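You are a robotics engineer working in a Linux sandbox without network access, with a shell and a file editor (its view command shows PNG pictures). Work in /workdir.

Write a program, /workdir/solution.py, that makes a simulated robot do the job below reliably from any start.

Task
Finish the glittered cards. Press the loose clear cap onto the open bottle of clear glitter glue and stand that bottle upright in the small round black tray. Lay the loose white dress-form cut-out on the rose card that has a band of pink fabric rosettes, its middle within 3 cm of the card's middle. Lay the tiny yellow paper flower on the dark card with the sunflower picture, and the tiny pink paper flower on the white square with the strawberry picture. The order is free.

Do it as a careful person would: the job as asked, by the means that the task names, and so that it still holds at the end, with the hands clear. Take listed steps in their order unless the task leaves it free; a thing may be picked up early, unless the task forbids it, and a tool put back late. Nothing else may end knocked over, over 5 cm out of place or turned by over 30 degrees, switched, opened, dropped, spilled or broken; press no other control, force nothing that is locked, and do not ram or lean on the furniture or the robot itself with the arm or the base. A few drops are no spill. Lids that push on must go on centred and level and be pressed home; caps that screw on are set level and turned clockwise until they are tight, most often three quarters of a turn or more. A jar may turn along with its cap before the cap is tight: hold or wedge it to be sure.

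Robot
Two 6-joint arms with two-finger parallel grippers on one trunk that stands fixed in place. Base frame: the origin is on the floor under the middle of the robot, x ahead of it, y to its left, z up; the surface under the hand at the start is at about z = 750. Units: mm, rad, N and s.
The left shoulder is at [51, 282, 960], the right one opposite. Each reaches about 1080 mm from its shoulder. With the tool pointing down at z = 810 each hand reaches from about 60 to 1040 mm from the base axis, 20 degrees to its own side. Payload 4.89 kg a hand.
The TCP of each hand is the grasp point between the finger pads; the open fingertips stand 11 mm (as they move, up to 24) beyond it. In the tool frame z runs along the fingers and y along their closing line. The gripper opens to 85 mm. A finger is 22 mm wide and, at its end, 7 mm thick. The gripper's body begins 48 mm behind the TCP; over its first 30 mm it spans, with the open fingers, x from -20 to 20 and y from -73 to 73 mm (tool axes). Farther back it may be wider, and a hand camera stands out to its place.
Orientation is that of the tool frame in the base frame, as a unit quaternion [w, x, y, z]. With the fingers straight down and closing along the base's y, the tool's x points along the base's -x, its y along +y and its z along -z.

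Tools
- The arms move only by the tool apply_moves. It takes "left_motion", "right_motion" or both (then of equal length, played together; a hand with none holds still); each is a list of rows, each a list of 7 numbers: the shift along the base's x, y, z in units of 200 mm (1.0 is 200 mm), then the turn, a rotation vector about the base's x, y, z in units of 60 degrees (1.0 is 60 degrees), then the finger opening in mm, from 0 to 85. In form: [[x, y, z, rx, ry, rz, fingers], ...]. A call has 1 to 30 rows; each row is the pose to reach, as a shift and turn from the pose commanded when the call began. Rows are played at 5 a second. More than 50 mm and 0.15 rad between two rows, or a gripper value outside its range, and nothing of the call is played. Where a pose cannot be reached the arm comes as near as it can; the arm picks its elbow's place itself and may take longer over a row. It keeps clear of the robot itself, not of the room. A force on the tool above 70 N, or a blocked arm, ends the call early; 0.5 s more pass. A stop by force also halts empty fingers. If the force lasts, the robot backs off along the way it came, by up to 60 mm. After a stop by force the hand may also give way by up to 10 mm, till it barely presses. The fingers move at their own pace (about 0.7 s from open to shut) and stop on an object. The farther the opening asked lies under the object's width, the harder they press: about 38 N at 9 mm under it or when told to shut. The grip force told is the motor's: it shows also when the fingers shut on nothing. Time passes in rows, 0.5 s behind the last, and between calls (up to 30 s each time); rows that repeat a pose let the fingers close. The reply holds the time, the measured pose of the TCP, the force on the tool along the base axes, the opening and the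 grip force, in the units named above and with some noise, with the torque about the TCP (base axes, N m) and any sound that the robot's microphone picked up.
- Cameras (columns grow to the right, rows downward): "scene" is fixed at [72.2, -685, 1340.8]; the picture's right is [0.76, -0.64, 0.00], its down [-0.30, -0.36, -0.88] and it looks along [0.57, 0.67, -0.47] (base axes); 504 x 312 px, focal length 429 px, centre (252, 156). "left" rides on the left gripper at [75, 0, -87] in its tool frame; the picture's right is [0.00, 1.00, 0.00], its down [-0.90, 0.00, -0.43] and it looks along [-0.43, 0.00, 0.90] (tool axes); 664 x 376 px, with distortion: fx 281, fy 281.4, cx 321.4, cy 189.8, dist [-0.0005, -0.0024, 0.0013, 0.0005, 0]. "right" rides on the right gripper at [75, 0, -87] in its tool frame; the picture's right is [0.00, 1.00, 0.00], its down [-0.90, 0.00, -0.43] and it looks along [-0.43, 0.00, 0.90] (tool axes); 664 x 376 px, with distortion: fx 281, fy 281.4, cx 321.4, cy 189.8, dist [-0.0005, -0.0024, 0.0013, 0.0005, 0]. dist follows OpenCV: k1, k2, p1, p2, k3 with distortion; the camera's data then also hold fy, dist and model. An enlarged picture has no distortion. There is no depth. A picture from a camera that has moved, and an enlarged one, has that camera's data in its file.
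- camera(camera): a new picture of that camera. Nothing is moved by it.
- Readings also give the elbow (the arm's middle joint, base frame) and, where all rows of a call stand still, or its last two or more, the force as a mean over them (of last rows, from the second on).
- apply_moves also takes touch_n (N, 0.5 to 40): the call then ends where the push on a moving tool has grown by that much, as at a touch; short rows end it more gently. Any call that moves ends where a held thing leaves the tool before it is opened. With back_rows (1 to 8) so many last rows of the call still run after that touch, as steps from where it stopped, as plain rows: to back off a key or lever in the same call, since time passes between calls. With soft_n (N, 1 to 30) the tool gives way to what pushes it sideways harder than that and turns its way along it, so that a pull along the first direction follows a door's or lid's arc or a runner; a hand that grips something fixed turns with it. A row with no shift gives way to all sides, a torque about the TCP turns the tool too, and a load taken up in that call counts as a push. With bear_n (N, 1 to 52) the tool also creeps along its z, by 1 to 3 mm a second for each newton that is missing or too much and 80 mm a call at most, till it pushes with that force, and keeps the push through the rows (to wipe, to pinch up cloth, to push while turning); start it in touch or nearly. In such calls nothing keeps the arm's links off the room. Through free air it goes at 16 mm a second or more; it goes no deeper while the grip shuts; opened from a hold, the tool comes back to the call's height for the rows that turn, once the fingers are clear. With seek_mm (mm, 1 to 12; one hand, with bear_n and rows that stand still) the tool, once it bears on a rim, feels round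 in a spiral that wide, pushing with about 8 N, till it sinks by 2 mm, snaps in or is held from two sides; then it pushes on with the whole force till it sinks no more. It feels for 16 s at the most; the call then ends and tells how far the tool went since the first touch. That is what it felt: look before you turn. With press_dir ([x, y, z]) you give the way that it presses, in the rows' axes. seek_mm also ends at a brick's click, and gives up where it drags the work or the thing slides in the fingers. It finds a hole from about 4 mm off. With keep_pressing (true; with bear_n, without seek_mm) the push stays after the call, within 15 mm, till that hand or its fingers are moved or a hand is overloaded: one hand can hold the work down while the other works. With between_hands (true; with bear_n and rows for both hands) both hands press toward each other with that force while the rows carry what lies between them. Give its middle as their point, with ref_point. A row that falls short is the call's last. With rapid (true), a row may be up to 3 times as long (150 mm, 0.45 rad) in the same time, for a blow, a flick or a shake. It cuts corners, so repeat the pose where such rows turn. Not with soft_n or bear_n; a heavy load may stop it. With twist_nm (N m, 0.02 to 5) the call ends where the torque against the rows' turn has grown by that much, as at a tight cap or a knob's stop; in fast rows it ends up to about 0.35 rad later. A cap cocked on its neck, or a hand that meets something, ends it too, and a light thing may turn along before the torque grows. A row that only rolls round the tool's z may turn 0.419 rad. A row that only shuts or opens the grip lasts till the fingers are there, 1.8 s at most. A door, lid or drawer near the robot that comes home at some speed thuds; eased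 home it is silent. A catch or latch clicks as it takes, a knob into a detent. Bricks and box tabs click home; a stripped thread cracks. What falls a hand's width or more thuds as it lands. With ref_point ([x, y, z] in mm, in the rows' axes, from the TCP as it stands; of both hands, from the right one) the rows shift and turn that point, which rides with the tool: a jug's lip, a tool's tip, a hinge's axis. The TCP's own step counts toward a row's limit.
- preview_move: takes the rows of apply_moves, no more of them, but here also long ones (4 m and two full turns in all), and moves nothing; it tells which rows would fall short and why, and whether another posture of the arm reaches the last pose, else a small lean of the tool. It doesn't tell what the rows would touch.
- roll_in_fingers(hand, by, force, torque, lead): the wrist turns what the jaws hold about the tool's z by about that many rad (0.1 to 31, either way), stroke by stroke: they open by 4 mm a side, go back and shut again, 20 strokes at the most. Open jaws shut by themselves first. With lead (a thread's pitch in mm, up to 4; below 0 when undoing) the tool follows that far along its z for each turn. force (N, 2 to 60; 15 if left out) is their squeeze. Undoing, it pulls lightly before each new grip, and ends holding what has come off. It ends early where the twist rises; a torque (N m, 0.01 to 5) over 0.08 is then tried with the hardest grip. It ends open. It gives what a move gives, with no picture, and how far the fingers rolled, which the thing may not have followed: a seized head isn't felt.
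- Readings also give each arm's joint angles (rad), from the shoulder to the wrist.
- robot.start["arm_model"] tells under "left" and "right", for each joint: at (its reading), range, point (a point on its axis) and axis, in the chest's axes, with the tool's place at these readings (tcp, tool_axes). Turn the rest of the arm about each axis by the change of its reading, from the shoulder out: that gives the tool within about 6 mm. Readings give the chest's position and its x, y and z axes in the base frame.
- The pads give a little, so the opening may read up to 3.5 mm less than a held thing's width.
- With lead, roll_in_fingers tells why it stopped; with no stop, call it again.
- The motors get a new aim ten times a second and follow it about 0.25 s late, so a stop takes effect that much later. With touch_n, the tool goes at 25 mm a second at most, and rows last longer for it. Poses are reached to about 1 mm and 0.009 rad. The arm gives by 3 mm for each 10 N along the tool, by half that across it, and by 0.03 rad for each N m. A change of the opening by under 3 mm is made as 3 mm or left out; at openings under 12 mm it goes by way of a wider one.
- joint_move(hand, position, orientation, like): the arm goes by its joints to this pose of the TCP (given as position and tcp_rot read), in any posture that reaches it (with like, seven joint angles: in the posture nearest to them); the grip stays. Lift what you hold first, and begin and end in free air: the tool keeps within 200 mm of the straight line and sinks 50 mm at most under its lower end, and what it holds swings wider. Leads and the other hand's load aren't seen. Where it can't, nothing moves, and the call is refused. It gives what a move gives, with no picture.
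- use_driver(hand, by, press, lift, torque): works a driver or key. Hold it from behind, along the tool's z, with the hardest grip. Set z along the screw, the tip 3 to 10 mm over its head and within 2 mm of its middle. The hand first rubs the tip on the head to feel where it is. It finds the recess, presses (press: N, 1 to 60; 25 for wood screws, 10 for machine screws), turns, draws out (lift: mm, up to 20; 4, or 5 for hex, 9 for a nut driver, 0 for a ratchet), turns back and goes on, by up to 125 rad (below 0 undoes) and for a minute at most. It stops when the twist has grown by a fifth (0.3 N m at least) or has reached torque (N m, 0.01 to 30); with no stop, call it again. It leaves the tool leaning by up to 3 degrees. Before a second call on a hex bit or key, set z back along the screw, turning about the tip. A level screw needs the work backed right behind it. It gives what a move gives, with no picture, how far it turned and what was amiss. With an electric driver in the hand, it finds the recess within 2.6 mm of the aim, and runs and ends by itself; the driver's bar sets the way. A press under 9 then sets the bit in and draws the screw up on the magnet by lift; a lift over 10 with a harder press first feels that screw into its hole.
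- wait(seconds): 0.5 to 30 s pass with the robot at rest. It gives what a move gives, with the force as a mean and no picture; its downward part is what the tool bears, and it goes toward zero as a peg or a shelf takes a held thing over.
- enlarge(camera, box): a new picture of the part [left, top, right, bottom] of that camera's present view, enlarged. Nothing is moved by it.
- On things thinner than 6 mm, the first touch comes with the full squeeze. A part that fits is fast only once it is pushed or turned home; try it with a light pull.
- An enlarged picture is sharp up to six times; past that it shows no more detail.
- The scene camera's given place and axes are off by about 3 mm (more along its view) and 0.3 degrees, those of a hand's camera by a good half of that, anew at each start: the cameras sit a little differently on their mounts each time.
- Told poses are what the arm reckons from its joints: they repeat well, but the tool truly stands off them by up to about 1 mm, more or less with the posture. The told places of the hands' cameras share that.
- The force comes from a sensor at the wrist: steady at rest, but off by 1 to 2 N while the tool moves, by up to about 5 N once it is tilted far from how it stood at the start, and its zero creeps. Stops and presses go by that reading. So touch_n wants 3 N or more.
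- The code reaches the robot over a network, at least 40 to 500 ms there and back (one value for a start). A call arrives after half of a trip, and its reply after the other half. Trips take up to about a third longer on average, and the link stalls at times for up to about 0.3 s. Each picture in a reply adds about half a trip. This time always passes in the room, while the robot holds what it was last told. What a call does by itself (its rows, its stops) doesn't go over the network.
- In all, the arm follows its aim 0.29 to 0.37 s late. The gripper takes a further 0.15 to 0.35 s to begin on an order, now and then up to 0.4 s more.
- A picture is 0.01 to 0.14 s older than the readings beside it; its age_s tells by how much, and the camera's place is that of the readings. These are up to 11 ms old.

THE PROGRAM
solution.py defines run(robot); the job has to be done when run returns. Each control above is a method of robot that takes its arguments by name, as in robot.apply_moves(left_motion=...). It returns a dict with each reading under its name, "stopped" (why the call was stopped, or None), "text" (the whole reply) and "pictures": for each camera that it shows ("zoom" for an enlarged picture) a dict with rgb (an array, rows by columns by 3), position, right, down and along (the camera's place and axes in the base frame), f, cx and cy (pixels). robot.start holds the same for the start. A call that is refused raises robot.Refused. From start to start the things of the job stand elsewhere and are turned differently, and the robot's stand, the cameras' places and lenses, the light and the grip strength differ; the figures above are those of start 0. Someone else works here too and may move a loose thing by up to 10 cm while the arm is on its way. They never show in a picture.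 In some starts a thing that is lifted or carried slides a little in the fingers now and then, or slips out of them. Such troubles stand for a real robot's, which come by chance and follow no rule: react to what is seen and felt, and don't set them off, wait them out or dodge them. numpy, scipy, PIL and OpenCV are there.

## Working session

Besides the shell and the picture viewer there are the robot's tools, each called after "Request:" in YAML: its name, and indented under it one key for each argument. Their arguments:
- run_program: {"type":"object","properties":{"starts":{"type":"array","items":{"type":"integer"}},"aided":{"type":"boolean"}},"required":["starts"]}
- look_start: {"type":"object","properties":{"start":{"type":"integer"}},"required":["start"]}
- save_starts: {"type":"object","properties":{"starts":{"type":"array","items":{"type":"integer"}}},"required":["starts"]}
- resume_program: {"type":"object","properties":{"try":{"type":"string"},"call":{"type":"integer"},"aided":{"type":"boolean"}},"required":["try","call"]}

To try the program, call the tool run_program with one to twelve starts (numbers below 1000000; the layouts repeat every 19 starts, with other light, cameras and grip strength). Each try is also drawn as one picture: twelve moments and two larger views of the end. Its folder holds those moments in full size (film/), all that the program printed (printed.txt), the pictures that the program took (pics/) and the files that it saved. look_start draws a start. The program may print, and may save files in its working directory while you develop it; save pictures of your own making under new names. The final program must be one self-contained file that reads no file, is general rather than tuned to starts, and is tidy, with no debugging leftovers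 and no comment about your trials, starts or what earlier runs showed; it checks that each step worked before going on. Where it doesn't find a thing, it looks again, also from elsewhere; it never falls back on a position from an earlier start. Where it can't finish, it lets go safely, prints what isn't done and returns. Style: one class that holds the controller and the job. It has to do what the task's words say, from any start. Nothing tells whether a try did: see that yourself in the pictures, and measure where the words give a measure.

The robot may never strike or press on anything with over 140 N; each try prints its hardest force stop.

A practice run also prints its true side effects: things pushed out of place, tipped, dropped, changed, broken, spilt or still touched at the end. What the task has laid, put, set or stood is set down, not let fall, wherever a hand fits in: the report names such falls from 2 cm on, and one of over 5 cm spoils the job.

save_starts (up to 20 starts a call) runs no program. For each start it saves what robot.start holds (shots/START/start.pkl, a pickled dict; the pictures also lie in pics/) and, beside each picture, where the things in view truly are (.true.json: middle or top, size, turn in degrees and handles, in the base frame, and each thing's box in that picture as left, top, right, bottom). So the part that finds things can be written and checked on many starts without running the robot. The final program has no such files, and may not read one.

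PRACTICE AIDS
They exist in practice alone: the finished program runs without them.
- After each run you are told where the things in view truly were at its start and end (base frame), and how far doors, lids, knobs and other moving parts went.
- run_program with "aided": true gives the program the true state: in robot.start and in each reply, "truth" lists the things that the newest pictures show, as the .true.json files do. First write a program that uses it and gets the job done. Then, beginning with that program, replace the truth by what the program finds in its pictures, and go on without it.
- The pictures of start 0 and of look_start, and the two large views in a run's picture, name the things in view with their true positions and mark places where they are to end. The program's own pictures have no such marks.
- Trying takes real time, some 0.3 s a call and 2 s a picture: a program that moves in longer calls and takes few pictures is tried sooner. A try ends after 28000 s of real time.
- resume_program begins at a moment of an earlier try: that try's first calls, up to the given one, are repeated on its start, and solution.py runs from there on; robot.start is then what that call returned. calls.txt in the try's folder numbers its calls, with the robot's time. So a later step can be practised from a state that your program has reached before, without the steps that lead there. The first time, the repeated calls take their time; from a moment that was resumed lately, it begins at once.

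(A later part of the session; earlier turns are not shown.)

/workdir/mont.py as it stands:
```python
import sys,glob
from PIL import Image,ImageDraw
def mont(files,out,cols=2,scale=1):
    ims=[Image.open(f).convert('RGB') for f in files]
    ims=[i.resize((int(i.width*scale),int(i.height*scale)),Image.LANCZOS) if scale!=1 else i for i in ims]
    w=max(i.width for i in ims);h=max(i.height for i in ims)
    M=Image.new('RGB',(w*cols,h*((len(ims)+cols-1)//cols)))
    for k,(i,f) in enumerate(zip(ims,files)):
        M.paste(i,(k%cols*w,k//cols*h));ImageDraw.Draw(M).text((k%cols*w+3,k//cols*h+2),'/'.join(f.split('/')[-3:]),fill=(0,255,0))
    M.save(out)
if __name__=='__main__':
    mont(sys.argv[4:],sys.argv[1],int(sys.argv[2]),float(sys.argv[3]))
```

```bash
cd /workdir && cat solution.py | head -420
```

```text
"""Finish the glittered cards: cap the glue, stand it in the tray, and lay three trimmings on their cards.

Lengths are in mm and places in the base frame. Angles are in degrees unless they feed a sine.
"""
import cv2
import numpy as np
from scipy.spatial.transform import Rotation


def box(u0, u1, v0, v1):
    return np.array([[u0, v0], [u1, v0], [u1, v1], [u0, v1]], float)


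def oval(u, v, ru, rv=None, corners=24):
    turn = (np.arange(corners) + 0.5) * 2 * np.pi / corners
    return np.stack([u + ru * np.cos(turn), v + (rv or ru) * np.sin(turn)], 1)


def mirrored(half):
    return np.vstack([half, np.array(half)[::-1] * [1, -1]])


def turned(points, angle):
    cos, sin = np.cos(np.radians(angle)), np.sin(np.radians(angle))
    return np.asarray(points, float) @ [[cos, sin], [-sin, cos]]


def wrapped(angle, period=360):
    return (angle + period / 2) % period - period / 2


DESK_Z = 750.0
DESK_COLOUR = (69, 54, 42)

# Shapes in a thing's own frame: outlines as (along, across), round things as (height, radius).
PETALS = oval(0, 0, 1, corners=30) * (9.2 + 1.1 * np.cos((np.arange(30) + 0.5) * np.pi / 3))[:, None]
DRESS = mirrored([(-42, 10.6), (-38, 4), (-30, 2.7), (-20, 2.7), (-18.5, 13.5), (-13, 14.7), (-4, 13.3), (4, 9.8),
                  (10, 8.2), (14, 9), (20, 12), (25, 13.3), (30, 13), (31.5, 4.2), (36, 2.4), (42, 2.4)])
BOTTLE = [(0, 11.5), (1.5, 12.6), (44, 12.6), (50, 10), (63.5, 10), (65, 9), (65, 4.5), (68, 4.4), (82, 1.2)]
CAP = [(0, 7.1), (2, 6.9), (9, 6.7), (12, 5.8), (15.5, 3), (19, 2.9), (21, 1.9)]

# How each thing looks: flat patches, or a profile with a colour for the lower and the upper half. z is the height of
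# its middle over the desk, turn the angle after which it looks the same, grain and fine the cell sizes for searching
# and measuring, and size the width of a close look. far and close are the scores that count as seen, from afar and in
# a close look. hue makes its first colour stand out on any ground, and covered is how many of its colours may be
# hidden by what lies on it. limits bound its log brightness against the ground (contrast), the detail inside it
# (rough), how far its brighter parts stray from its hue (stain), and the share of ground that has its hue (blend).
FLOWER_LOOK = dict(patches=[PETALS], hue=1, z=3, turn=72, grain=1.2, fine=0.6, size=70, far=0.65, close=0.52,
                   limits=dict(blend=(0, 0.3)))
BOTTLE_LOOK = dict(profile=BOTTLE, colours=[(150, 150, 142), (170, 168, 166)], size=130, far=0.6, close=0.66,
                   limits=dict(contrast=(0.6, 3), stain=(0, 0.1)))
CAP_LOOK = dict(profile=CAP, colours=[(96, 87, 81)] * 2, size=65, far=0.55,
                limits=dict(contrast=(0.3, 0.9), rough=(0, 0.12), blend=(0, 0.28)))
LOOKS = {
    'pink flower': dict(FLOWER_LOOK, colours=[(184, 140, 146)]),
    'yellow flower': dict(FLOWER_LOOK, colours=[(172, 155, 108)]),
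    'dress form': dict(patches=[DRESS], colours=[(196, 187, 181)], hue=0.5, z=3, turn=360, grain=2, fine=0.8,
                       size=130, far=0.78, close=0.5, limits=dict(rough=(0, 0.04), stain=(0, 0.09))),
    'rose card': dict(patches=[box(-72, -37, -57, 57), box(-37, 70, -54, 54), oval(-7, -24, 26),
                               [(15, -54), (70, -54), (70, -2), (45, -14), (25, -30)]],
                      colours=[(223, 182, 185), (203, 193, 193), (218, 177, 173), (133, 130, 132)], hue=0.5, z=10,
                      turn=360, grain=3.5, fine=2, size=200, far=0.5, close=0.4, limits=dict(rough=(0.1, 0.5))),
    'sunflower card': dict(patches=[box(-52, 52, -56, 56), box(-30, 46, -50, 1), box(-17, 46, 4, 51)],
                           colours=[(60, 57, 53), (173, 174, 165), (103, 105, 75)], z=2, turn=360, grain=3, fine=1.2,
                           size=170, far=0.5, close=0.45, limits=dict(contrast=(-0.3, 0.8))),
    'strawberry square': dict(patches=[box(-37.5, 37.5, -39, 39), box(-34.5, 34.5, -36, 36), box(-31, 31, -32.5, 32.5),
                                       oval(10, 6, 11, 16), oval(-8, 6, 7, 17)],
                              colours=[(195, 184, 182), (60, 59, 63), (195, 184, 180), (131, 130, 94), (162, 67, 60)],
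                              z=1, turn=360, grain=2.5, fine=1, size=130, far=0.38, close=0.3, covered=1, limits={}),
    'tray': dict(patches=[oval(0, 0, 47, corners=8), oval(0, 0, 41, corners=8)], colours=[(20, 19, 20), (32, 30, 31)],
                 z=12, turn=45, grain=2, fine=1.2, size=140, far=0.42, close=0.38, limits=dict(rough=(0, 0.15))),
    'bottle': dict(BOTTLE_LOOK, z=41, turn=0, grain=1.5, fine=0.3),
    'lying bottle': dict(BOTTLE_LOOK, z=12.6, turn=360, grain=2, fine=0.6),
    'cap': dict(CAP_LOOK, z=10.5, turn=0, grain=1, fine=0.25, close=0.44),
    'lying cap': dict(CAP_LOOK, z=7, turn=360, grain=1.2, fine=0.3, close=0.6),
    'held cap': dict(CAP_LOOK, colours=[(135, 128, 124)] * 2, z=10.5, turn=0, grain=1, fine=0.25, close=0.55,
                     limits={}),
}

# How each thing is gripped: the jaws' opening and closing, the widths that count as a hold, the fingertips' height
# over the ground, and how far along the thing from its middle. Closing only a little keeps the squeeze light.
FLOWER_GRIP = dict(opening=32, closing=15, width=(16.5, 24), tips=0, along=0)
GRIPS = {
    'pink flower': FLOWER_GRIP,
    'yellow flower': FLOWER_GRIP,
    'dress form': dict(opening=45, closing=25, width=(26, 32), tips=2, along=-12),
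    'bottle': dict(opening=50, closing=21, width=(23, 28), tips=22, along=0),
    'lying bottle': dict(opening=38, closing=21, width=(23, 28), tips=4, along=-12),
    'cap': dict(opening=30, closing=3, width=(10.5, 16), tips=3, along=0),
    'lying cap': dict(opening=30, closing=3, width=(10.5, 16), tips=1, along=-5),
}

# Where each thing goes: its base, the spot in the base's own frame, and how far from the base's middle it may end.
GOALS = {
    'cap': dict(base='bottle'),
    'bottle': dict(base='tray', spot=(0, 0), within=25),
    'dress form': dict(base='rose card', spot=(8, -16), within=28),
    'yellow flower': dict(base='sunflower card', spot=(0, 0), within=30),
    'pink flower': dict(base='strawberry square', spot=(0, 0), within=22),
}
# The radius of each base and the height of its surface over the desk.
BASES = {'tray': (42, 7), 'rose card': (70, 11), 'sunflower card': (56, 2), 'strawberry square': (40, 1)}
# How high over the desk a thing is carried, and how near its way may come to a tall one before it has to go higher.
CARRY_HEIGHTS = {'pink flower': 15, 'yellow flower': 15, 'dress form': 35, 'bottle': 35, 'cap': 35}
TALL = {'bottle': dict(near=100, height=100), 'rose card': dict(near=115, height=35), 'tray': dict(near=75, height=35),
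        'cap': dict(near=40, height=35)}

SIDES = {'left': 1, 'right': -1}
REACH = 905          # of a hand that points down, from its arm's first axis
CROSSING = (240, 330, 410), (195, 250, 350)  # at each x, how far past the middle a hand gets before the arms meet
CRUISE_Z = 875       # the fingertips pass over bottles, the wrist under a desk lamp
SURVEY_Z = 1020
FINGER = 24          # the fingertips beyond the TCP, with the jaws at most half open
ARM_GIVE = 0.33      # along the tool, in mm for each newton
RUN_ON = 55          # how far a carrying hand goes on after it has lost its load
NOZZLE = 82          # the open bottle's height
CAP_SEAT = 65        # the height of the seated cap's mouth over the bottle's foot
NEAREST_X = 235      # things are sought from here on, clear of the robot's own stand
TRIES = 4            # of a look or a part of a step
STEP_TRIES = 10


class CardFinisher:
    """Finds things with the hand cameras, moves them with guarded motions, and checks each result.

    A step that goes wrong raises RuntimeError; the hands are then cleared and the step begins again with a new look.
    """

    def __init__(self, robot):
        self.robot = robot
        self.readings = robot.start
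        self.aim = {hand: np.zeros(2) for hand in SIDES}
        self.opening = {hand: 85 for hand in SIDES}
        self.load = {hand: None for hand in SIDES}
        self.bias = {}
        self.mount = {}
        self.gains = {hand: self.white_balance(robot.start['pictures'][hand]['rgb']) for hand in SIDES}
        for hand in SIDES:
            position, rotation = self.pose(hand)
            picture = robot.start['pictures'][hand]
            axes = {key: rotation.inv().apply(picture[key]) for key in ('right', 'down', 'along')}
            self.mount[hand] = dict(picture, position=rotation.inv().apply(picture['position'] - position), **axes)
        self.places = {}
        self.doubted = []
        self.lost = set()
        self.cap_may_be_on = False
        self.snapped = False
        self.done = set()

    # ---------------------------------------------------------------- motion

    def pose(self, hand):
        w, x, y, z = self.readings[f'{hand}_tcp_rot']
        return np.array(self.readings[f'{hand}_position']), Rotation.from_quat([x, y, z, w])

    @staticmethod
    def attitude(yaw, pitch):
        """The tool's rotation: fingers down, tilted back by pitch, then turned about the vertical by yaw."""
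        return Rotation.from_euler('yz', [180 + pitch, yaw], degrees=True)

    def arm_axis(self, hand):
        return np.add(self.robot.start['arm_model'][hand]['point'][0], self.robot.start['chest position'])[:2]

    def spare_reach(self, hand, *points):
        """How far these points lie within a hand's reach."""
        return min(min(REACH - np.linalg.norm(point - self.arm_axis(hand)),
                       np.interp(point[0], *CROSSING) + SIDES[hand] * point[1]) for point in points)

    def play(self, hand, rows, **options):
        """Play rows of (shift, rotation vector). True if a touch that was asked for ended them."""
        motion = [[*map(float, shift / 200), *map(float, np.degrees(turn) / 60), self.opening[hand]]
                  for shift, turn in rows]
        start = self.pose(hand)[0][:2]
        self.readings = self.robot.apply_moves(**{f'{hand}_motion': motion}, **options)
        self.snapped |= 'snap' in self.readings['text']
        stopped = self.readings['stopped'] or ''
        if self.load[hand] and ('left the tool' in stopped or self.readings[f'{hand}_grasp_force'] < 3):
            name, self.load[hand] = self.load[hand]['name'], None
            way = self.pose(hand)[0][:2] - start
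            self.places[name] = dict(self.places[name], xy=start + way * (1 - RUN_ON / max(RUN_ON, np.hypot(*way))))
            raise RuntimeError(f'the {name} slipped out of the fingers')
        if stopped and not ('touch_n' in options and 'as was asked' in stopped):
            raise RuntimeError(f'the {hand} hand was stopped: {stopped}')
        return bool(stopped)

    def move(self, hand, position, yaw=None, pitch=0, speed=200, **options):
        """Move the TCP in a straight line. True if a touch ended the move."""
        aim = self.aim[hand] if yaw is None else np.array([yaw, pitch], float)
        while True:
            start, rotation = self.pose(hand)
            shift, swing = position - start, aim - self.aim[hand]
            count = int(max(np.linalg.norm(shift) * 5 / speed, np.linalg.norm(swing) / 5.5)) + 1
            shares = np.arange(1, min(count, 30) + 1) / count
            aims = self.aim[hand] + np.outer(shares, swing)
            rows = [(shift * share, (self.attitude(*angles) * rotation.inv()).as_rotvec())
                    for share, angles in zip(shares, aims)]
            try:
                if self.play(hand, rows, **options):
                    return True
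            finally:
                fingers, _, tool_z = self.pose(hand)[1].as_matrix().T[[1, 0, 2]]
                reached = np.degrees(np.arctan2(-fingers[0], fingers[1]))
                self.aim[hand] = np.array([reached, np.degrees(np.arcsin(-tool_z[:2] @ turned((1, 0), reached)))])
            short = np.linalg.norm(start + rows[-1][0] - self.pose(hand)[0])
            if short > 12 or abs(self.aim[hand] - aims[-1]).max() > 5:
                raise RuntimeError(f'the {hand} hand cannot reach {np.round(position)}')
            self.aim[hand] = aims[-1]
            if count <= 30:
                return False

    def move_z(self, hand, z, **options):
        return self.move(hand, np.array([*self.pose(hand)[0][:2], z]), **options)

    def stay(self, hand, rows, **options):
        self.play(hand, [(np.zeros(3), np.zeros(3))] * rows, **options)

    def set_jaws(self, hand, opening):
        self.opening[hand] = opening
        self.stay(hand, 3)

    def feel_down(self, hand, xy, z, beyond=12):
        """Go down until something is touched, slowly from shortly over z on. The TCP's height there, or None."""
        for goal, speed in ((z + 8, 24), (z - beyond, 7)):
            if goal < self.pose(hand)[0][2] and self.move(hand, np.array([*xy, goal]), speed=speed, touch_n=3):
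                return self.pose(hand)[0][2]
        return None

    def park(self, hand):
        spot = np.array([280, 620 * SIDES[hand], 980])
        position = self.pose(hand)[0]
        if np.linalg.norm(spot - position) < 20:
            return
        if position[2] < CRUISE_Z - 5:
            self.move_z(hand, CRUISE_Z)
        if position[2] < CRUISE_Z + 20:
            self.move(hand, np.array([430, position[1], CRUISE_Z]), yaw=0)
        self.move(hand, spot, yaw=0)

    def cruise(self, hand, xy, yaw):
        """Bring a hand over xy, or as near as it reaches, with the other hand out of its way."""
        self.park('left' if hand == 'right' else 'right')
        position = self.pose(hand)[0]
        if position[2] > CRUISE_Z + 20:
            self.move(hand, np.array([400, np.clip(position[1], -300, 300), CRUISE_Z]), yaw=0)
        elif position[2] < CRUISE_Z - 5:
            self.move_z(hand, CRUISE_Z, speed=100)
        out = xy - self.arm_axis(hand)
        x, y = self.arm_axis(hand) + out * min(1, REACH / np.linalg.norm(out))
        y -= SIDES[hand] * min(0, np.interp(x, *CROSSING) + SIDES[hand] * y)
        self.move(hand, np.array([x, y, CRUISE_Z]), yaw, speed=120 if self.load[hand] else 200)

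    # ---------------------------------------------------------------- pictures

    @staticmethod
    def white_balance(rgb):
        """Gains for red, green and blue that undo a camera's cast, from a picture with much of the desk in it."""
        rgb = cv2.GaussianBlur(rgb.astype(np.float32), (0, 0), 1.5).reshape(-1, 3) + 1
        redness, light = rgb[:, 0] / rgb[:, 2], rgb.mean(1)
        wood = rgb[(redness > 1.28) & (redness < 2.46) & (light > 25) & (light < 100)]
        gains = np.add(DESK_COLOUR, 1) / np.median(wood / wood[:, 1:2], axis=0) if len(wood) > 5000 else np.ones(3)
        return gains / gains.min()

    @staticmethod
    def project(picture, points):
        """Pixels of points in space. The lenses' distortion is under a pixel where things are measured."""
        rays = np.asarray(points, float) - picture['position']
        depth = np.maximum(rays @ picture['along'], 1e-3)
        return np.stack([picture['cx'] + picture['f'] * (rays @ picture['right']) / depth,
                         picture['cy'] + picture.get('fy', picture['f']) * (rays @ picture['down']) / depth], -1)

    def top_view(self, picture, corner, shape, z, step):
        """The picture mapped onto a level grid, and which cells it shows past the fingers and their load."""
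        x, y = np.mgrid[:shape[0], :shape[1]] * step
        points = np.stack([x + corner[0], y + corner[1], np.full(shape, z)], -1)
        pixels = self.project(picture, points).astype(np.float32)
        rgb = picture['rgb'].astype(np.float32)
        shrink = step * picture['f'] / np.linalg.norm(points[shape[0] // 2, shape[1] // 2] - picture['position'])
        if shrink > 1.2:
            rgb = cv2.GaussianBlur(rgb, (0, 0), 0.4 * shrink)
        view = cv2.remap(rgb, pixels, None, cv2.INTER_LINEAR, borderMode=cv2.BORDER_REPLICATE)
        side = np.abs(pixels[..., 0] - picture['cx']) / picture['f']
        down = (pixels[..., 1] - picture['cy']) / picture['f']
        gap, load = picture['gap'], picture['load']
        outer = 0.0048 * gap + np.interp(down, [0.07, 0.12, 0.28, 0.31, 0.66], [0.06, 0.12, 0.17, 0.3, 0.85])
        hidden = (down > 0.06 + 0.0006 * gap) & (side < outer) & (side > (-1 if load else 0.0039 * gap))
        if load in ('bottle', 'dress form'):
            hidden |= (side < 0.13) & (down > -0.2)
        return view, ((pixels >= 0) & (pixels < rgb.shape[1::-1])).all(-1) & ~hidden

    def behind_bottle(self, eye, points):
        """Which points on the desk the standing bottle covers, as seen from eye."""
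        bottle = self.places.get('bottle')
        if not bottle or bottle['form'] != 'bottle':
            return np.zeros(points.shape[:-1], bool)
        lean = (bottle['xy'] - eye[:2]) * NOZZLE / max(eye[2] - DESK_Z - NOZZLE, 50)
        share = np.clip((points - bottle['xy']) @ lean / (lean @ lean), 0, 1)
        return np.linalg.norm(points - bottle['xy'] - share[..., None] * lean, axis=-1) < 22

    @staticmethod
    def tint(rgb):
        """Red and blue against green, which brightness leaves alone."""
        rgb = np.log(np.asarray(rgb, np.float32) + 10)
        return rgb[..., ::2] - rgb[..., 1:2]

    def edges(self, rgb, look, blur):
        """Directions in which the picture gets brighter or nearer to the thing's hue; faint slopes count less."""
        rgb = cv2.GaussianBlur(rgb, (0, 0), blur / 2)
        light = np.log(rgb.mean(-1) + 10)
        if 'hue' in look:
            light += look['hue'] * np.exp(-((self.tint(rgb) - self.tint(look['colours'][0])) ** 2).sum(-1) / 0.02)
        light = cv2.GaussianBlur(light, (0, 0), blur)
        slope = np.stack([cv2.Sobel(light, cv2.CV_32F, 0, 1), cv2.Sobel(light, cv2.CV_32F, 1, 0)], -1) / 8
        return slope / np.sqrt((slope ** 2).sum(-1, keepdims=True) + 0.04 ** 2)

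    @staticmethod
    def outline(look, angle, eye):
        """The polygons, each with its colour's index, that a thing covers in a top view taken from eye."""
        if 'patches' in look:
            return [(turned(shape, angle), index) for index, shape in enumerate(look['patches'])]
        axes = Rotation.from_euler('yz', [90, angle], degrees=True) if look['turn'] else Rotation.identity()
        middle = look['profile'][-1][0] / 2
        rings = np.array([axes.apply(np.insert(oval(0, 0, radius), 2, height - middle, 1))
                          for height, radius in look['profile']])
        flat = eye[:2] + (rings[..., :2] - eye[:2]) * (eye[2] / (eye[2] - rings[..., 2:]))
        return [(cv2.convexHull(np.vstack(flat[index:index + 2]).astype(np.float32))[:, 0], int(height > middle))
                for index, (height, _) in enumerate(look['profile'][:-1])]

    def template(self, look, angle, eye, step):
        """The thing's expected edges, and the number of the colour that each cell has (0: the ground)."""
        shapes = self.outline(look, angle, eye)
        half = int(max(np.abs(shape).max() for shape, _ in shapes) / step) + 4
        size = 2 * half + 1
        labels = np.zeros((3 * size, 3 * size), np.uint8)
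        for shape, index in shapes:
            cv2.fillPoly(labels, [np.rint((shape[:, ::-1] / step + half) * 3 + 1).astype(np.int32)], index + 1)
        paint = np.float32([DESK_COLOUR] + look['colours'])[labels]
        edges = self.edges(cv2.resize(paint, (size, size), interpolation=cv2.INTER_AREA), look, 0.5)
        edges *= (edges ** 2).sum(-1, keepdims=True)
        return edges / np.linalg.norm(edges, axis=-1).sum(), labels[1::3, 1::3]

    def likeness(self, look, patch, seen, labels):
        """How well the colours in and round a matched outline suit the thing, from 0 to 1."""
        inside = (labels > 0).astype(np.uint8)
        depth = cv2.distanceTransform(inside, cv2.DIST_L2, 3)
        core = (depth > 0.35 * depth.max()) & seen
        rim = (cv2.dilate(inside, np.ones((7, 7))) > cv2.dilate(inside, np.ones((3, 3)))) & seen
        if not core.any() or not rim.any():
            return 0.0
        parts = [((labels == index + 1) & seen, colour) for index, colour in enumerate(look['colours'])]
        misses = [max(0, np.linalg.norm(self.tint(patch[part].mean(0)) - self.tint(colour)) - 0.04) ** 2
                  for part, colour in parts if part.sum() > 8]
        miss = sum(sorted(misses, reverse=True)[look.get('covered', 0):])
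        light, tint = np.log(patch.mean(-1) + 10), self.tint(patch)
        bright = core & (light >= np.median(light[core]))
        cells = np.insert(np.argwhere(core), 2, 1, axis=1)
        shading = cells @ np.linalg.lstsq(cells, light[core], rcond=None)[0]
        values = dict(contrast=light[core].mean() - np.median(light[rim]),
                      rough=np.percentile(abs(light[core] - shading), 68),
                      stain=np.percentile(np.linalg.norm(tint[bright] - self.tint(look['colours'][0]), axis=-1), 85),
                      blend=(np.linalg.norm(tint[rim] - tint[core].mean(0), axis=-1) < 0.1).mean())
        miss += sum(max(0, low - values[key], values[key] - high) ** 2 for key, (low, high) in look['limits'].items())
        return np.exp(-miss / 0.03)

    def match(self, picture, form, xy, reach, step, angles, lift):
        """Places within reach of xy where the picture fits a form, the best first."""
        look = LOOKS[form]
        z = DESK_Z + look['z'] + lift
        cells = np.rint(2 * np.broadcast_to(reach, 2) / step).astype(int) + 1
        low = xy - (cells // 2) * step
        pad = int(0.75 * look['size'] / step)
        view, seen = self.top_view(picture, low - pad * step, tuple(cells + 2 * pad), z, step)
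        if 'patches' in look:
            seen &= ~self.behind_bottle(picture['position'], low + step * (np.dstack(np.indices(seen.shape)) - pad))
        edges = self.edges(view, look, 1.0) * seen[..., None]
        tile = cells.max() if 'patches' in look else int(1100 / look['z'])
        found = []
        for first in np.array(list(np.ndindex(*-(-cells // tile)))) * tile:
            count = np.minimum(tile, cells - first)
            eye = picture['position'] - [*(low + (first + count // 2) * step), z]
            if 'profile' in look and np.hypot(*eye[:2]) > 1.5 * eye[2]:
                continue
            for angle in angles:
                model, labels = self.template(look, angle, eye, step)
                size = len(model)
                a, b = first + pad - size // 2
                if min(a, b) < 0:
                    continue
                fits = cv2.matchTemplate(edges[a:a + count[0] + size - 1, b:b + count[1] + size - 1], model,
                                         cv2.TM_CCORR)
                peaks = np.argwhere((fits > 0.2) & (fits >= cv2.dilate(fits, np.ones((9, 9)))))
                for p, q in sorted(peaks, key=lambda peak: -fits[tuple(peak)])[:max(5, 40 // len(angles))]:
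                    window = np.s_[a + p:a + p + size, b + q:b + q + size]
                    shown = max(0.6, np.linalg.norm(model, axis=-1)[seen[window]].sum())
                    score = fits[p, q] / shown * self.likeness(look, view[window], seen[window], labels)
                    found.append(dict(form=form, xy=low + (first + (p, q)) * step, angle=angle, score=score))
        distinct = []
        for one in sorted(found, key=lambda one: -one['score']):
            if all(np.linalg.norm(one['xy'] - other['xy']) > 15 for other in distinct):
                distinct.append(one)
        return distinct

    def search(self, picture, form, xy, reach, lift=0.0):
        look = LOOKS[form]
        stride = {0: 1, 45: 11.25, 72: 18, 360: 7.5 if look['size'] > 100 else 20}[look['turn']]
        return self.match(picture, form, xy, reach, look['grain'], np.arange(0, look['turn'] or 1, stride), lift)

    def refine(self, picture, rough, lift=0.0):
        look = LOOKS[rough['form']]
        for step, reach, spread in ((look['grain'] * 0.6, 5, 3), (look['fine'], 2, 1)):
            angles = rough['angle'] + (spread * np.arange(-3, 4) if look['turn'] else np.zeros(1))
            found = self.match(picture, rough['form'], rough['xy'], reach, step, angles, lift)
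            rough = found[0] if found else dict(rough, score=0.0)
        return rough

    # ---------------------------------------------------------------- finding things

    def look(self, hand, point=None, size=None):
        """A picture from a hand's camera: all of its view, or about size mm round a point."""
        position, rotation = self.pose(hand)
        if point is None:
```

```bash
cd /workdir && sed -n 420,907p solution.py
```

```text
        if point is None:
            picture = self.robot.camera(camera=hand)['pictures'][hand]
        else:
            camera = dict(self.mount[hand], position=position + rotation.apply(self.mount[hand]['position']),
                          **{key: rotation.apply(self.mount[hand][key]) for key in ('right', 'down', 'along')})
            frame = np.array(camera['rgb'].shape[1::-1])
            depth = (point - camera['position']) @ camera['along']
            share = np.clip(size * camera['f'] / depth / frame[1], 1 / 6, 0.9)
            corner = np.clip(self.project(camera, point) - share * frame / 2, 0, (1 - share) * frame)
            window = [int(value) for value in (*corner, *(corner + share * frame))]
            picture = self.robot.enlarge(camera=hand, box=window)['pictures']['zoom']
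        return dict(picture, rgb=np.minimum(picture['rgb'] * self.gains[hand], 255),
                    gap=self.readings[f'{hand}_finger_gap'], load=self.load[hand] and self.load[hand]['name'])

    def ground(self, name, xy):
        """The height over the desk of what a thing at xy rests on."""
        heights = [height for base, (radius, height) in BASES.items() if name not in BASES and base in self.places
                   and np.linalg.norm(xy - self.places[base]['xy']) < radius]
        return max(heights, default=0)

    def is_card_trimming(self, found):
        """Whether a match is only part of the rose card, which has pink blossoms and a dress form of its own."""
        if 'rose card' not in self.places or found['form'] not in ('dress form', 'pink flower', 'yellow flower'):
            return False
        card = self.places['rose card']
        along, across = turned(found['xy'] - card['xy'], -card['angle'])
        if found['form'] == 'dress form':
            return np.hypot(along - 4, across - 24) < 14 and abs(wrapped(found['angle'] - card['angle'], 180)) < 15
        return abs(along) < 75 and abs(across) < 60 and found['score'] < 0.85

    def candidates(self, picture, name, xy, reach, most, lift=0.0):
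        """The best few matches of each form that a thing can have; a bottle that is to get its cap has to stand."""
        found = []
        for form in [name] if picture['load'] == 'cap' else sorted({name, f'lying {name}'} & set(LOOKS)):
            found += [one for one in self.search(picture, form, xy, reach, lift)
                      if one['xy'][0] > NEAREST_X and not self.is_card_trimming(one)][:most]
        return sorted(found, key=lambda one: -one['score'])

    def credit(self, name, found):
        """A match's score, less where a close look has failed before, and none far from where the thing was lost."""
        misses = [place for other, place in self.doubted if other == name]
        measured = [place for place in misses if 'measured' in place]
        if measured and np.linalg.norm(found['xy'] - measured[-1]['xy']) > 350:
            return 0.0
        return found['score'] * 0.8 ** sum(np.linalg.norm(found['xy'] - place['xy']) < 25 for place in misses)

    def survey(self, name):
        """Look over the desk from several sides until a thing is found, and note whatever else is missing."""
        for hand in SIDES:
            self.park(hand)
        for near, far, aside in ((340, 560, 0), (420, 540, 90), (290, 510, -90)):
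            best = {}
            for x, pitch, ahead in ((near, 0, 150), (far, -20, 270)):
                for hand, side in SIDES.items():
                    self.opening[hand] = 85
                    self.move(hand, np.array([x, aside + 230 * side, SURVEY_Z]), 0, pitch)
                    picture = self.look(hand)
                    middle = picture['position'][:2] + (ahead, 0)
                    for thing in {*GOALS, *BASES} - set(self.places) - self.done:
                        for one in self.candidates(picture, thing, middle, (240, 400), most=10):
                            credit = self.credit(thing, one)
                            if credit > max(LOOKS[one['form']]['far'], best.get(thing, (0,))[0]):
                                best[thing] = credit, one
            self.places.update({thing: one for thing, (_, one) in best.items()})
            if name in self.places:
                return
        self.lost.add(name)
        raise RuntimeError(f'the {name} was not found')

    def place_of(self, name):
        if name not in self.places:
            self.survey(name)
        return self.places[name]['xy']

    def measure(self, hand, name, xy, held=0.0):
        """A close look for a thing that is expected at about xy: resting, or held that far over the desk."""
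        lift = held or self.ground(name, xy)
        picture = self.look(hand, np.array([*xy, DESK_Z + lift + LOOKS[name]['z']]), LOOKS[name]['size'])
        if held:
            picture['load'] = None
        matches = self.candidates(picture, name, xy, 7 if held else 22, 2, lift)
        found = [self.refine(picture, rough, lift) for rough in matches]
        best = max(found, key=lambda one: one['score'], default=None)
        if best is None or best['score'] < LOOKS[best['form']]['close']:
            return None
        return dict(best, xy=best['xy'] - turned(self.bias.get(hand, (0, 0)), self.aim[hand][0]), measured=True)

    def hover(self, hand, name, xy, yaw, aside):
        """Measure a thing from close over it, following it if it lies a little way off xy."""
        for _ in range(TRIES):
            self.cruise(hand, xy + turned((20, aside), yaw), yaw)
            found = self.measure(hand, name, xy)
            if not found or np.linalg.norm(found['xy'] - xy) < 10:
                return found
            xy = found['xy']
        return None

    def guesses(self, hand, name):
        """Where a thing may be, each with a side to look from, since glare hides it from some: first where it was
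        last seen, then whatever resembles it from a step back."""
        xy = self.places[name]['xy']
        yield xy, 0
        for back, aside in ((50, 0), (90, 55), (90, -55)):
            self.cruise(hand, np.array([max(xy[0] - back, 280), xy[1] + aside]), 0)
            for one in self.candidates(self.look(hand), name, xy, 150, most=2)[:3]:
                if one['score'] > 0.7 * LOOKS[name]['far']:
                    yield one['xy'], aside
            if aside:
                yield xy, aside

    def inspect(self, hand, name, yaw=0):
        """Measure a thing closely; if it has been moved, look round for it."""
        for xy, aside in self.guesses(hand, name):
            found = self.hover(hand, name, xy, yaw, aside)
            if found:
                self.places[name] = found
                return found
        self.doubted.append((name, self.places.pop(name)))
        raise RuntimeError(f'the {name} is not where it was seen')

    def calibrate(self, hand, name):
        """Measure a thing with the hand turned two ways; the difference tells how the camera sits off its place."""
        for _ in range(TRIES):
            if hand in self.bias:
                return
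            first, second = (self.inspect(hand, name, yaw)['xy'] for yaw in (-50, 50))
            bias = np.linalg.solve((turned(np.eye(2), -50) - turned(np.eye(2), 50)).T, first - second)
            if np.linalg.norm(bias) < 7:
                self.bias[hand] = bias

    def free_spot(self, hand, name):
        """Bare desk near a thing that both hands reach, with room for a tilted hand beside the standing bottle."""
        xy = self.places[name]['xy']
        self.cruise(hand, np.array([450, np.clip(xy[1], -120, 120)]), 0)
        self.move_z(hand, SURVEY_Z)
        step, corner = 4, np.array([300, -340])
        view, seen = self.top_view(self.look(hand), corner, (90, 171), DESK_Z, step)
        points = corner + step * np.stack(np.mgrid[:90, :171], -1)
        distance = np.linalg.norm(points - xy, axis=-1)
        plain = np.linalg.norm(self.edges(view, {}, 1.0), axis=-1) < 0.8
        brown = np.linalg.norm(self.tint(cv2.GaussianBlur(view, (0, 0), 1)) - self.tint(DESK_COLOUR), axis=-1) < 0.2
        bare = seen & plain & brown | (distance < 0.45 * LOOKS[name]['size'])
        room = step * cv2.distanceTransform(bare.astype(np.uint8), cv2.DIST_L2, 5)
        cost = distance + 20 * np.maximum(0, 60 - room)
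        cost += 1000 * ((abs(points[..., 0] - 470) > 90) | (abs(points[..., 1]) > 260))
        for other in set(GOALS) & set(self.places) - {name}:
            cost += 20 * np.maximum(0, 90 - np.linalg.norm(points - self.places[other]['xy'], axis=-1))
        if name != 'bottle' and 'bottle' in self.places:
            cost += 20 * np.maximum(0, 120 - abs(points[..., 1] - self.places['bottle']['xy'][1]))
        return points[np.unravel_index(cost.argmin(), cost.shape)].astype(float)

    # ---------------------------------------------------------------- handling things

    def jaw_yaws(self, name):
        """Yaws for gripping a thing, the best first: across a long one, else where the jaws keep clear of others."""
        found = self.places[name]
        if LOOKS[found['form']]['turn'] == 360:
            return [wrapped(found['angle'], 360 if abs(wrapped(found['angle'])) < 105 else 180)]

        def room(yaw):
            gaps = [30]
            for other in set(GRIPS) & set(self.places) - {name}:
                ahead, aside = abs(turned(self.places[other]['xy'] - found['xy'], -yaw))
                half = (30, 85) if other == 'bottle' else (20, 40)
                gaps.append(max(ahead - half[0], aside - half[1]))
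            return min(gaps) - abs(yaw) / 100

        best = max(range(-90, 91, 15), key=room)
        return [best] + [yaw for yaw in wrapped(best + np.array([60, -60]), 180) if room(yaw) > 0]

    def lower_jaws(self, hand, name, xy):
        """Feel for the ground on both sides of a thing; if a finger lands on an edge, try the hand turned."""
        floor = DESK_Z + self.ground(name, xy) + FINGER
        touches = {}
        for yaw in self.jaw_yaws(name):
            self.cruise(hand, xy, yaw)
            touches[yaw] = self.feel_down(hand, xy, floor) or np.inf
            if touches[yaw] < floor + 0.7:
                return
        best = min(touches, key=touches.get)
        if touches[best] > floor + 20:
            raise RuntimeError(f'the fingers did not get down beside the {name}')
        if touches[best] < touches[yaw] - 0.7:
            self.cruise(hand, xy, best)
            self.feel_down(hand, xy, floor)

    def close_on(self, hand, name, grip):
        """Shut the jaws and note what they hold. False if that is not as wide as the thing."""
        self.set_jaws(hand, grip['closing'])
        low, high = grip['width']
        if not low <= self.readings[f'{hand}_finger_gap'] <= high or self.readings[f'{hand}_grasp_force'] < 5:
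            return False
        position = self.pose(hand)[0]
        self.load[hand] = dict(name=name, origin=position[:2], offset=np.zeros(2),
                               hang=position[2] - DESK_Z - self.ground(name, position[:2]))
        return True

    def pick(self, hand, name, upright=True):
        """Grip a thing from above, after a fresh look at it."""
        self.opening[hand] = 85
        found = self.inspect(hand, name, np.clip(self.jaw_yaws(name)[0], -90, 90))
        if upright and found['form'] != name:
            raise RuntimeError(f'the {name} has fallen over')
        grip = GRIPS[found['form']]
        xy = found['xy'] + turned((grip['along'], 0), found['angle'])
        if self.spare_reach(hand, xy) < 0:
            raise RuntimeError(f'the {name} is out of reach for the {hand} hand')
        self.opening[hand] = grip['opening']
        if found['form'] == 'bottle':
            self.cruise(hand, xy, self.jaw_yaws(name)[0])
            z = DESK_Z + self.ground(name, xy) + FINGER + grip['tips']
            if self.move(hand, np.array([*xy, z]), speed=24, touch_n=4):
                raise RuntimeError('the fingers met something on their way round the bottle')
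        else:
            self.lower_jaws(hand, name, xy)
            self.move(hand, np.array([*xy, self.pose(hand)[0][2] + grip['tips']]))
        if not self.close_on(hand, name, grip):
            raise RuntimeError(f'the jaws missed the {name}')
        self.load[hand]['offset'] = turned(found['xy'] - xy, -self.aim[hand][0])
        return found

    def detour(self, start, goal):
        """A point to take the bottle by, so that it passes over other things as little as it can."""
        turns = (start + goal) / 2 + 25 * (np.indices((13, 13)).reshape(2, -1).T - 6)
        ways = np.concatenate([np.linspace(start, turns, 30), np.linspace(turns, goal, 30)])
        cost = np.linalg.norm(np.diff(ways, axis=0), axis=-1).sum(0) + 0.01 * np.linalg.norm(turns - goal, axis=-1)
        for other in set(self.places) - {'bottle', 'tray'}:
            nearest = np.linalg.norm(ways - self.places[other]['xy'], axis=-1).min(0)
            cost += 3 * np.maximum(0, 0.55 * LOOKS[other]['size'] - nearest)
        return turns[cost.argmin()]

    def carry(self, hand, xy, yaw):
        """Take the load to xy, as low as the things near the way allow, so that a slip does little harm."""
        load, start = self.load[hand], self.pose(hand)[0]
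        way = [xy - turned(load['offset'], yaw)]
        height = CARRY_HEIGHTS[load['name']]
        for other in set(TALL) & set(self.places) - {load['name']}:
            distances = np.linalg.norm(np.linspace(start[:2], way[0], 50) - self.places[other]['xy'], axis=1)
            if distances.min() < TALL[other]['near']:
                height = max(height, TALL[other]['height'])
        if load['name'] == 'bottle' and np.linalg.norm(way[0] - start[:2]) > 200:
            way.insert(0, self.detour(start[:2], way[0]))
        z = np.clip(DESK_Z + load['hang'] + height, start[2], CRUISE_Z)
        if z > start[2] + 1:
            self.move_z(hand, z, speed=50)
        for point in way:
            self.move(hand, np.array([*point, z]), yaw, speed=100)

    def release(self, hand, opening):
        self.load[hand] = None
        self.set_jaws(hand, opening)

    def set_down(self, hand):
        """Lower the load until it rests, let go and rise."""
        load, xy = self.load[hand], self.pose(hand)[0][:2]
        if self.feel_down(hand, xy, DESK_Z + self.ground(load['name'], xy) + load['hang'], beyond=20) is None:
            raise RuntimeError(f"the {load['name']} found nothing to rest on")
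        self.release(hand, self.readings[f'{hand}_finger_gap'] + 12)
        self.move_z(hand, self.pose(hand)[0][2] + 20, speed=40)
        self.move_z(hand, CRUISE_Z, speed=100)

    def shift(self, hand, name, xy, angle=None):
        """Move a thing to a spot on the desk, turned as near to angle as the wrist allows."""
        found = self.pick(hand, name, upright=False)
        turn = 0 if angle is None else wrapped(angle - found['angle'])
        turn = np.clip(self.aim[hand][0] + turn, -90, 90) - self.aim[hand][0]
        self.carry(hand, xy, self.aim[hand][0] + turn)
        self.set_down(hand)
        self.places[name] = dict(found, xy=xy, angle=found['angle'] + turn)

    def hand_for(self, *names):
        """The hand that best reaches all these things; the first is passed across if neither hand does."""
        points = [self.place_of(name) for name in names]
        hand = max(SIDES, key=lambda side: self.spare_reach(side, *points))
        if self.spare_reach(hand, *points) < 0:
            if len(names) == 1:
                raise RuntimeError(f'the {names[0]} is out of reach')
            hand, helper = self.hand_for(*names[1:]), self.hand_for(names[0])
            self.shift(helper, names[0], self.free_spot(helper, names[0]))
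        return hand

    def tip_up(self, hand, name):
        """Grip a lying bottle or cap with the hand leaning over its tip, swing it upright and stand it down."""
        found = self.inspect(hand, name, wrapped(self.places[name]['angle']))
        grip, yaw = GRIPS[found['form']], wrapped(found['angle'])
        lean, hang = 60, 42 if name == 'bottle' else 26.5
        length = LOOKS[name]['profile'][-1][0]
        xy = found['xy'] + turned((hang - length / 2, 0), yaw)
        floor = DESK_Z + FINGER * np.cos(np.radians(lean)) + 11 * np.sin(np.radians(lean))
        self.opening[hand] = grip['opening']
        self.move(hand, np.array([*xy, floor + 60]), yaw, lean)
        touch = self.feel_down(hand, xy, floor)
        if touch is None or touch > floor + 6:
            raise RuntimeError(f'the fingers did not get down beside the {name}')
        self.move(hand, np.array([*xy, touch + 1]))
        if not self.close_on(hand, name, grip):
            raise RuntimeError(f'the jaws missed the {name}')
        self.load[hand]['hang'] = hang
        self.move_z(hand, DESK_Z + hang + 25, speed=50)
        self.move(hand, np.array([*xy, DESK_Z + hang + 25]), yaw, lean - 90)
        self.set_down(hand)
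        self.places[name] = dict(found, form=name, xy=xy + turned((touch - DESK_Z - LOOKS[found['form']]['z'], 0), yaw))

    def stand_up(self, name):
        """Set a thing upright if it was last seen lying: bring it to a free spot, turn it there, and tip it up."""
        hand, spot = self.hand_for(name), None
        for _ in range(STEP_TRIES):
            if self.places[name]['form'] == name or self.inspect(hand, name)['form'] == name:
                return
            found = self.places[name]
            spot = self.free_spot(hand, name) if spot is None else spot
            if np.linalg.norm(spot - found['xy']) > 30 or abs(wrapped(found['angle'])) > 20:
                self.shift(hand, name, spot, angle=0)
            else:
                self.tip_up(hand, name)
        raise RuntimeError(f'the {name} would not stand')

    # ---------------------------------------------------------------- the job

    def cap_offset(self, hand):
        """How far the cap is seen to have rolled along the pads, as a shift in the base frame."""
        position, yaw = self.pose(hand)[0], self.aim[hand][0]
        seen = self.measure(hand, 'held cap', position[:2], held=position[2] - DESK_Z - self.load[hand]['hang'])
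        along, across = turned(seen['xy'] - position[:2], -yaw) if seen else (0, 0)
        between_pads = abs(along) < 8 and abs(across) < 3
        return turned((along if between_pads else 0, 0), yaw)

    def offer_cap(self):
        """Lower the cap onto the bottle's nozzle. Gives the hand that holds it there."""
        self.snapped = self.cap_may_be_on = False
        self.stand_up('cap')
        hand = self.hand_for('cap', 'bottle')
        self.calibrate(hand, 'bottle')
        self.pick(hand, 'cap')
        yaw = self.aim[hand][0]
        bottle = self.inspect(hand, 'bottle', yaw)
        if bottle['form'] != 'bottle' or self.spare_reach(hand, bottle['xy']) < 0:
            raise RuntimeError('the bottle is not ready for the cap')
        self.cap_may_be_on = True
        self.cruise(hand, bottle['xy'], yaw)
        xy = bottle['xy'] - self.cap_offset(hand)
        self.move(hand, np.array([*xy, CRUISE_Z - 5]), speed=40)
        seat = DESK_Z + self.ground('bottle', xy) + CAP_SEAT + self.load[hand]['hang']
        touch = self.feel_down(hand, xy, seat + NOZZLE - CAP_SEAT, beyond=25)
        if touch is None or touch > seat + 10:
            self.cap_may_be_on = False
            self.bias.pop(hand, None)
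            raise RuntimeError('the cap missed the nozzle')
        return hand

    def regrip_cap(self):
        """Feel for a cap on the nozzle. Gives the hand that then holds it, or None."""
        hand = self.hand_for('bottle')
        self.calibrate(hand, 'bottle')
        bottle = self.inspect(hand, 'bottle')
        if bottle['form'] != 'bottle':
            raise RuntimeError('the bottle has fallen over')
        self.opening[hand] = 40
        self.cruise(hand, bottle['xy'], 0)
        z = DESK_Z + self.ground('bottle', bottle['xy']) + CAP_SEAT + 4 + FINGER
        blocked = self.move(hand, np.array([*bottle['xy'], z]), speed=24, touch_n=3)
        if not blocked and self.close_on(hand, 'cap', GRIPS['cap']):
            return hand
        self.release(hand, 40)
        self.move_z(hand, CRUISE_Z)
        return None

    def cap_bottle(self):
        """Press the cap home on the bottle; the snap tells that it is. Without one, the hand keeps hold of the cap."""
        self.stand_up('bottle')
        hand = self.cap_may_be_on and self.regrip_cap() or self.offer_cap()
        for force in (24, 30):
            self.stay(hand, 8, bear_n=force)
            if self.snapped:
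                break
        self.play(hand, [(np.array([0, 0, ARM_GIVE * force * share]), np.zeros(3)) for share in (0.3, 0.7, 1)])
        if not self.snapped:
            self.bias.pop(hand, None)
            raise RuntimeError('the cap did not snap home')
        self.places.pop('cap', None)
        self.release(hand, 36)
        self.move_z(hand, CRUISE_Z + 3, speed=50)

    def is_in_place(self, name):
        """Look whether a thing rests on its base."""
        goal = GOALS[name]
        hand = self.hand_for(goal['base'])
        self.opening[hand] = 85
        found = self.inspect(hand, name)
        if found['form'] != name:
            raise RuntimeError(f'the {name} has fallen over')
        return np.linalg.norm(found['xy'] - self.inspect(hand, goal['base'])['xy']) < goal['within']

    def may_have_moved(self, hand, base):
        """Look whether the base under a load is still in its place. From low over it the fingers hide too much to
        tell; what is then laid beside it is fetched again."""
        if self.pose(hand)[0][2] - self.load[hand]['hang'] < DESK_Z + 25:
            return False
        seen = self.measure(hand, base, self.places[base]['xy'])
        return not seen or np.linalg.norm(seen['xy'] - self.places[base]['xy']) > 8

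    def target(self, name):
        """The spot on its base where a thing is to rest, and the hand's yaw for it."""
        base = self.places[GOALS[name]['base']]
        yaw = wrapped(base['angle'], 180) if name == 'dress form' else 0
        return base['xy'] + turned(GOALS[name]['spot'], base['angle']), yaw

    def deliver(self, name):
        """Take a thing to its base and set it down there, unless it is seen to be there."""
        base = GOALS[name]['base']
        self.stand_up(name)
        distance = np.linalg.norm(self.place_of(name) - self.place_of(base))
        if distance < GOALS[name]['within'] and self.is_in_place(name):
            return
        hand = self.hand_for(name, base)
        self.inspect(hand, base)
        found = self.pick(hand, name)
        self.carry(hand, *self.target(name))
        if self.may_have_moved(hand, base):
            self.inspect(hand, base)
            self.carry(hand, *self.target(name))
        spot, yaw = self.target(name)
        self.places[name] = dict(found, xy=spot, angle=yaw)
        self.set_down(hand)
        if not self.is_in_place(name):
            raise RuntimeError(f'the {name} is not seen on the {base}')

    def put_back(self, hand):
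        """Set a load down where it came from."""
        if self.load[hand]:
            name, origin = self.load[hand]['name'], self.load[hand]['origin']
            self.cruise(hand, origin, self.aim[hand][0])
            self.set_down(hand)
            self.places[name] = dict(self.places[name], xy=origin)

    def let_go(self, hand):
        """Open the jaws and rise, if the hand is down among the things."""
        if self.pose(hand)[0][2] < CRUISE_Z - 5:
            self.release(hand, max(50, self.opening[hand]))
            self.move_z(hand, CRUISE_Z, speed=60)

    def withdraw(self):
        """Take both hands back to where they began, high over the desk."""
        for hand in SIDES:
            self.park(hand)
        for hand in SIDES:
            self.move(hand, np.array(self.robot.start[f'{hand}_position']), yaw=0)

    def attempt(self, action, *arguments):
        """Run an action and tell whether it went through."""
        try:
            action(*arguments)
            return True
        except (RuntimeError, self.robot.Refused) as trouble:
            print(f'Setback: {trouble}.')
            return False

    def work_through(self):
        """Do the steps that are open, each until it has worked or has been tried often enough."""
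        tries = dict.fromkeys(GOALS, 0)
        self.lost.clear()
        while True:
            steps = [name for name, goal in GOALS.items()
                     if name not in self.done and tries[name] < STEP_TRIES and not {name, goal['base']} & self.lost]
            if not steps:
                return
            name = steps[0]
            tries[name] += 1
            if self.attempt(self.cap_bottle) if name == 'cap' else self.attempt(self.deliver, name):
                self.done.add(name)
                continue
            for hand in SIDES:
                self.attempt(self.put_back, hand)
                self.attempt(self.let_go, hand)

    def work(self):
        """Do the job, then go over it once more to see that everything has stayed in place."""
        self.work_through()
        self.done &= {'cap'}
        self.work_through()
        self.attempt(self.withdraw)
        for name, goal in GOALS.items():
            if name not in self.done:
                print(f"Not done: the {name} is not on the {goal['base']}.")


def run(robot):
    CardFinisher(robot).work()
```

```bash
cd /workdir && for s in 60 61 62 63 64 65 66 67 68 69; do echo "== $s"; ls runs/041_start$s | tr '\n' ' '; echo; cat runs/041_start$s/printed.txt; ls runs/041_start$s/pics/*zoom.png | tail -6 | tr '\n' ' '; echo; done; ls runs/041_start60/film
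```

```text
== 60
calls.txt film film.png pics printed.txt solution.py 
runs/041_start60/pics/160_zoom.png runs/041_start60/pics/162_zoom.png runs/041_start60/pics/168_zoom.png runs/041_start60/pics/170_zoom.png runs/041_start60/pics/172_zoom.png runs/041_start60/pics/174_zoom.png 
== 61
calls.txt film film.png pics printed.txt solution.py 
Setback: the dress form slipped out of the fingers.
runs/041_start61/pics/176_zoom.png runs/041_start61/pics/178_zoom.png runs/041_start61/pics/184_zoom.png runs/041_start61/pics/186_zoom.png runs/041_start61/pics/188_zoom.png runs/041_start61/pics/190_zoom.png 
== 62
calls.txt film film.png pics printed.txt solution.py 
runs/041_start62/pics/183_zoom.png runs/041_start62/pics/185_zoom.png runs/041_start62/pics/187_zoom.png runs/041_start62/pics/189_zoom.png runs/041_start62/pics/191_zoom.png runs/041_start62/pics/193_zoom.png 
== 63
calls.txt film film.png pics printed.txt solution.py 
runs/041_start63/pics/166_zoom.png runs/041_start63/pics/168_zoom.png runs/041_start63/pics/170_zoom.png runs/041_start63/pics/172_zoom.png runs/041_start63/pics/174_zoom.png runs/041_start63/pics/177_zoom.png 
== 64
calls.txt film film.png pics printed.txt solution.py 
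Setback: the pink flower slipped out of the fingers.
Setback: the pink flower slipped out of the fingers.
runs/041_start64/pics/193_zoom.png runs/041_start64/pics/196_zoom.png runs/041_start64/pics/201_zoom.png runs/041_start64/pics/203_zoom.png runs/041_start64/pics/205_zoom.png runs/041_start64/pics/208_zoom.png 
== 65
calls.txt film film.png pics printed.txt solution.py 
Setback: the dress form slipped out of the fingers.
Setback: the yellow flower slipped out of the fingers.
runs/041_start65/pics/193_zoom.png runs/041_start65/pics/195_zoom.png runs/041_start65/pics/201_zoom.png runs/041_start65/pics/203_zoom.png runs/041_start65/pics/205_zoom.png runs/041_start65/pics/207_zoom.png 
== 66
calls.txt film film.png pics printed.txt solution.py 
Setback: the cap slipped out of the fingers.
Setback: the yellow flower slipped out of the fingers.
runs/041_start66/pics/187_zoom.png runs/041_start66/pics/189_zoom.png runs/041_start66/pics/195_zoom.png runs/041_start66/pics/197_zoom.png runs/041_start66/pics/199_zoom.png runs/041_start66/pics/201_zoom.png 
== 67
calls.txt film film.png pics printed.txt solution.py 
runs/041_start67/pics/169_zoom.png runs/041_start67/pics/171_zoom.png runs/041_start67/pics/173_zoom.png runs/041_start67/pics/176_zoom.png runs/041_start67/pics/178_zoom.png runs/041_start67/pics/180_zoom.png 
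== 68
calls.txt film film.png pics printed.txt solution.py 
runs/041_start68/pics/160_zoom.png runs/041_start68/pics/163_zoom.png runs/041_start68/pics/168_zoom.png runs/041_start68/pics/170_zoom.png runs/041_start68/pics/173_zoom.png runs/041_start68/pics/175_zoom.png 
== 69
calls.txt film film.png pics printed.txt solution.py 
Setback: the bottle slipped out of the fingers.
runs/041_start69/pics/194_zoom.png runs/041_start69/pics/196_zoom.png runs/041_start69/pics/202_zoom.png runs/041_start69/pics/204_zoom.png runs/041_start69/pics/206_zoom.png runs/041_start69/pics/208_zoom.png 
00_0s.png
01_31s.png
02_63s.png
03_83s.png
04_103s.png
05_124s.png
06_139s.png
07_166s.png
08_197s.png
09_235s.png
10_275s.png
11_309s.png
```

```bash
cd /workdir && files=""; for s in 60 61 62 63 65 66 67 64; do f=$(ls runs/041_start$s/pics/*zoom.png | tail -8 | head -2); files="$files $f"; done; python mont.py m.png 4 0.6 $files; python -c "
from PIL import Image; print(Image.open('/workdir/m.png').size)"
```

```text
(1592, 904)
```

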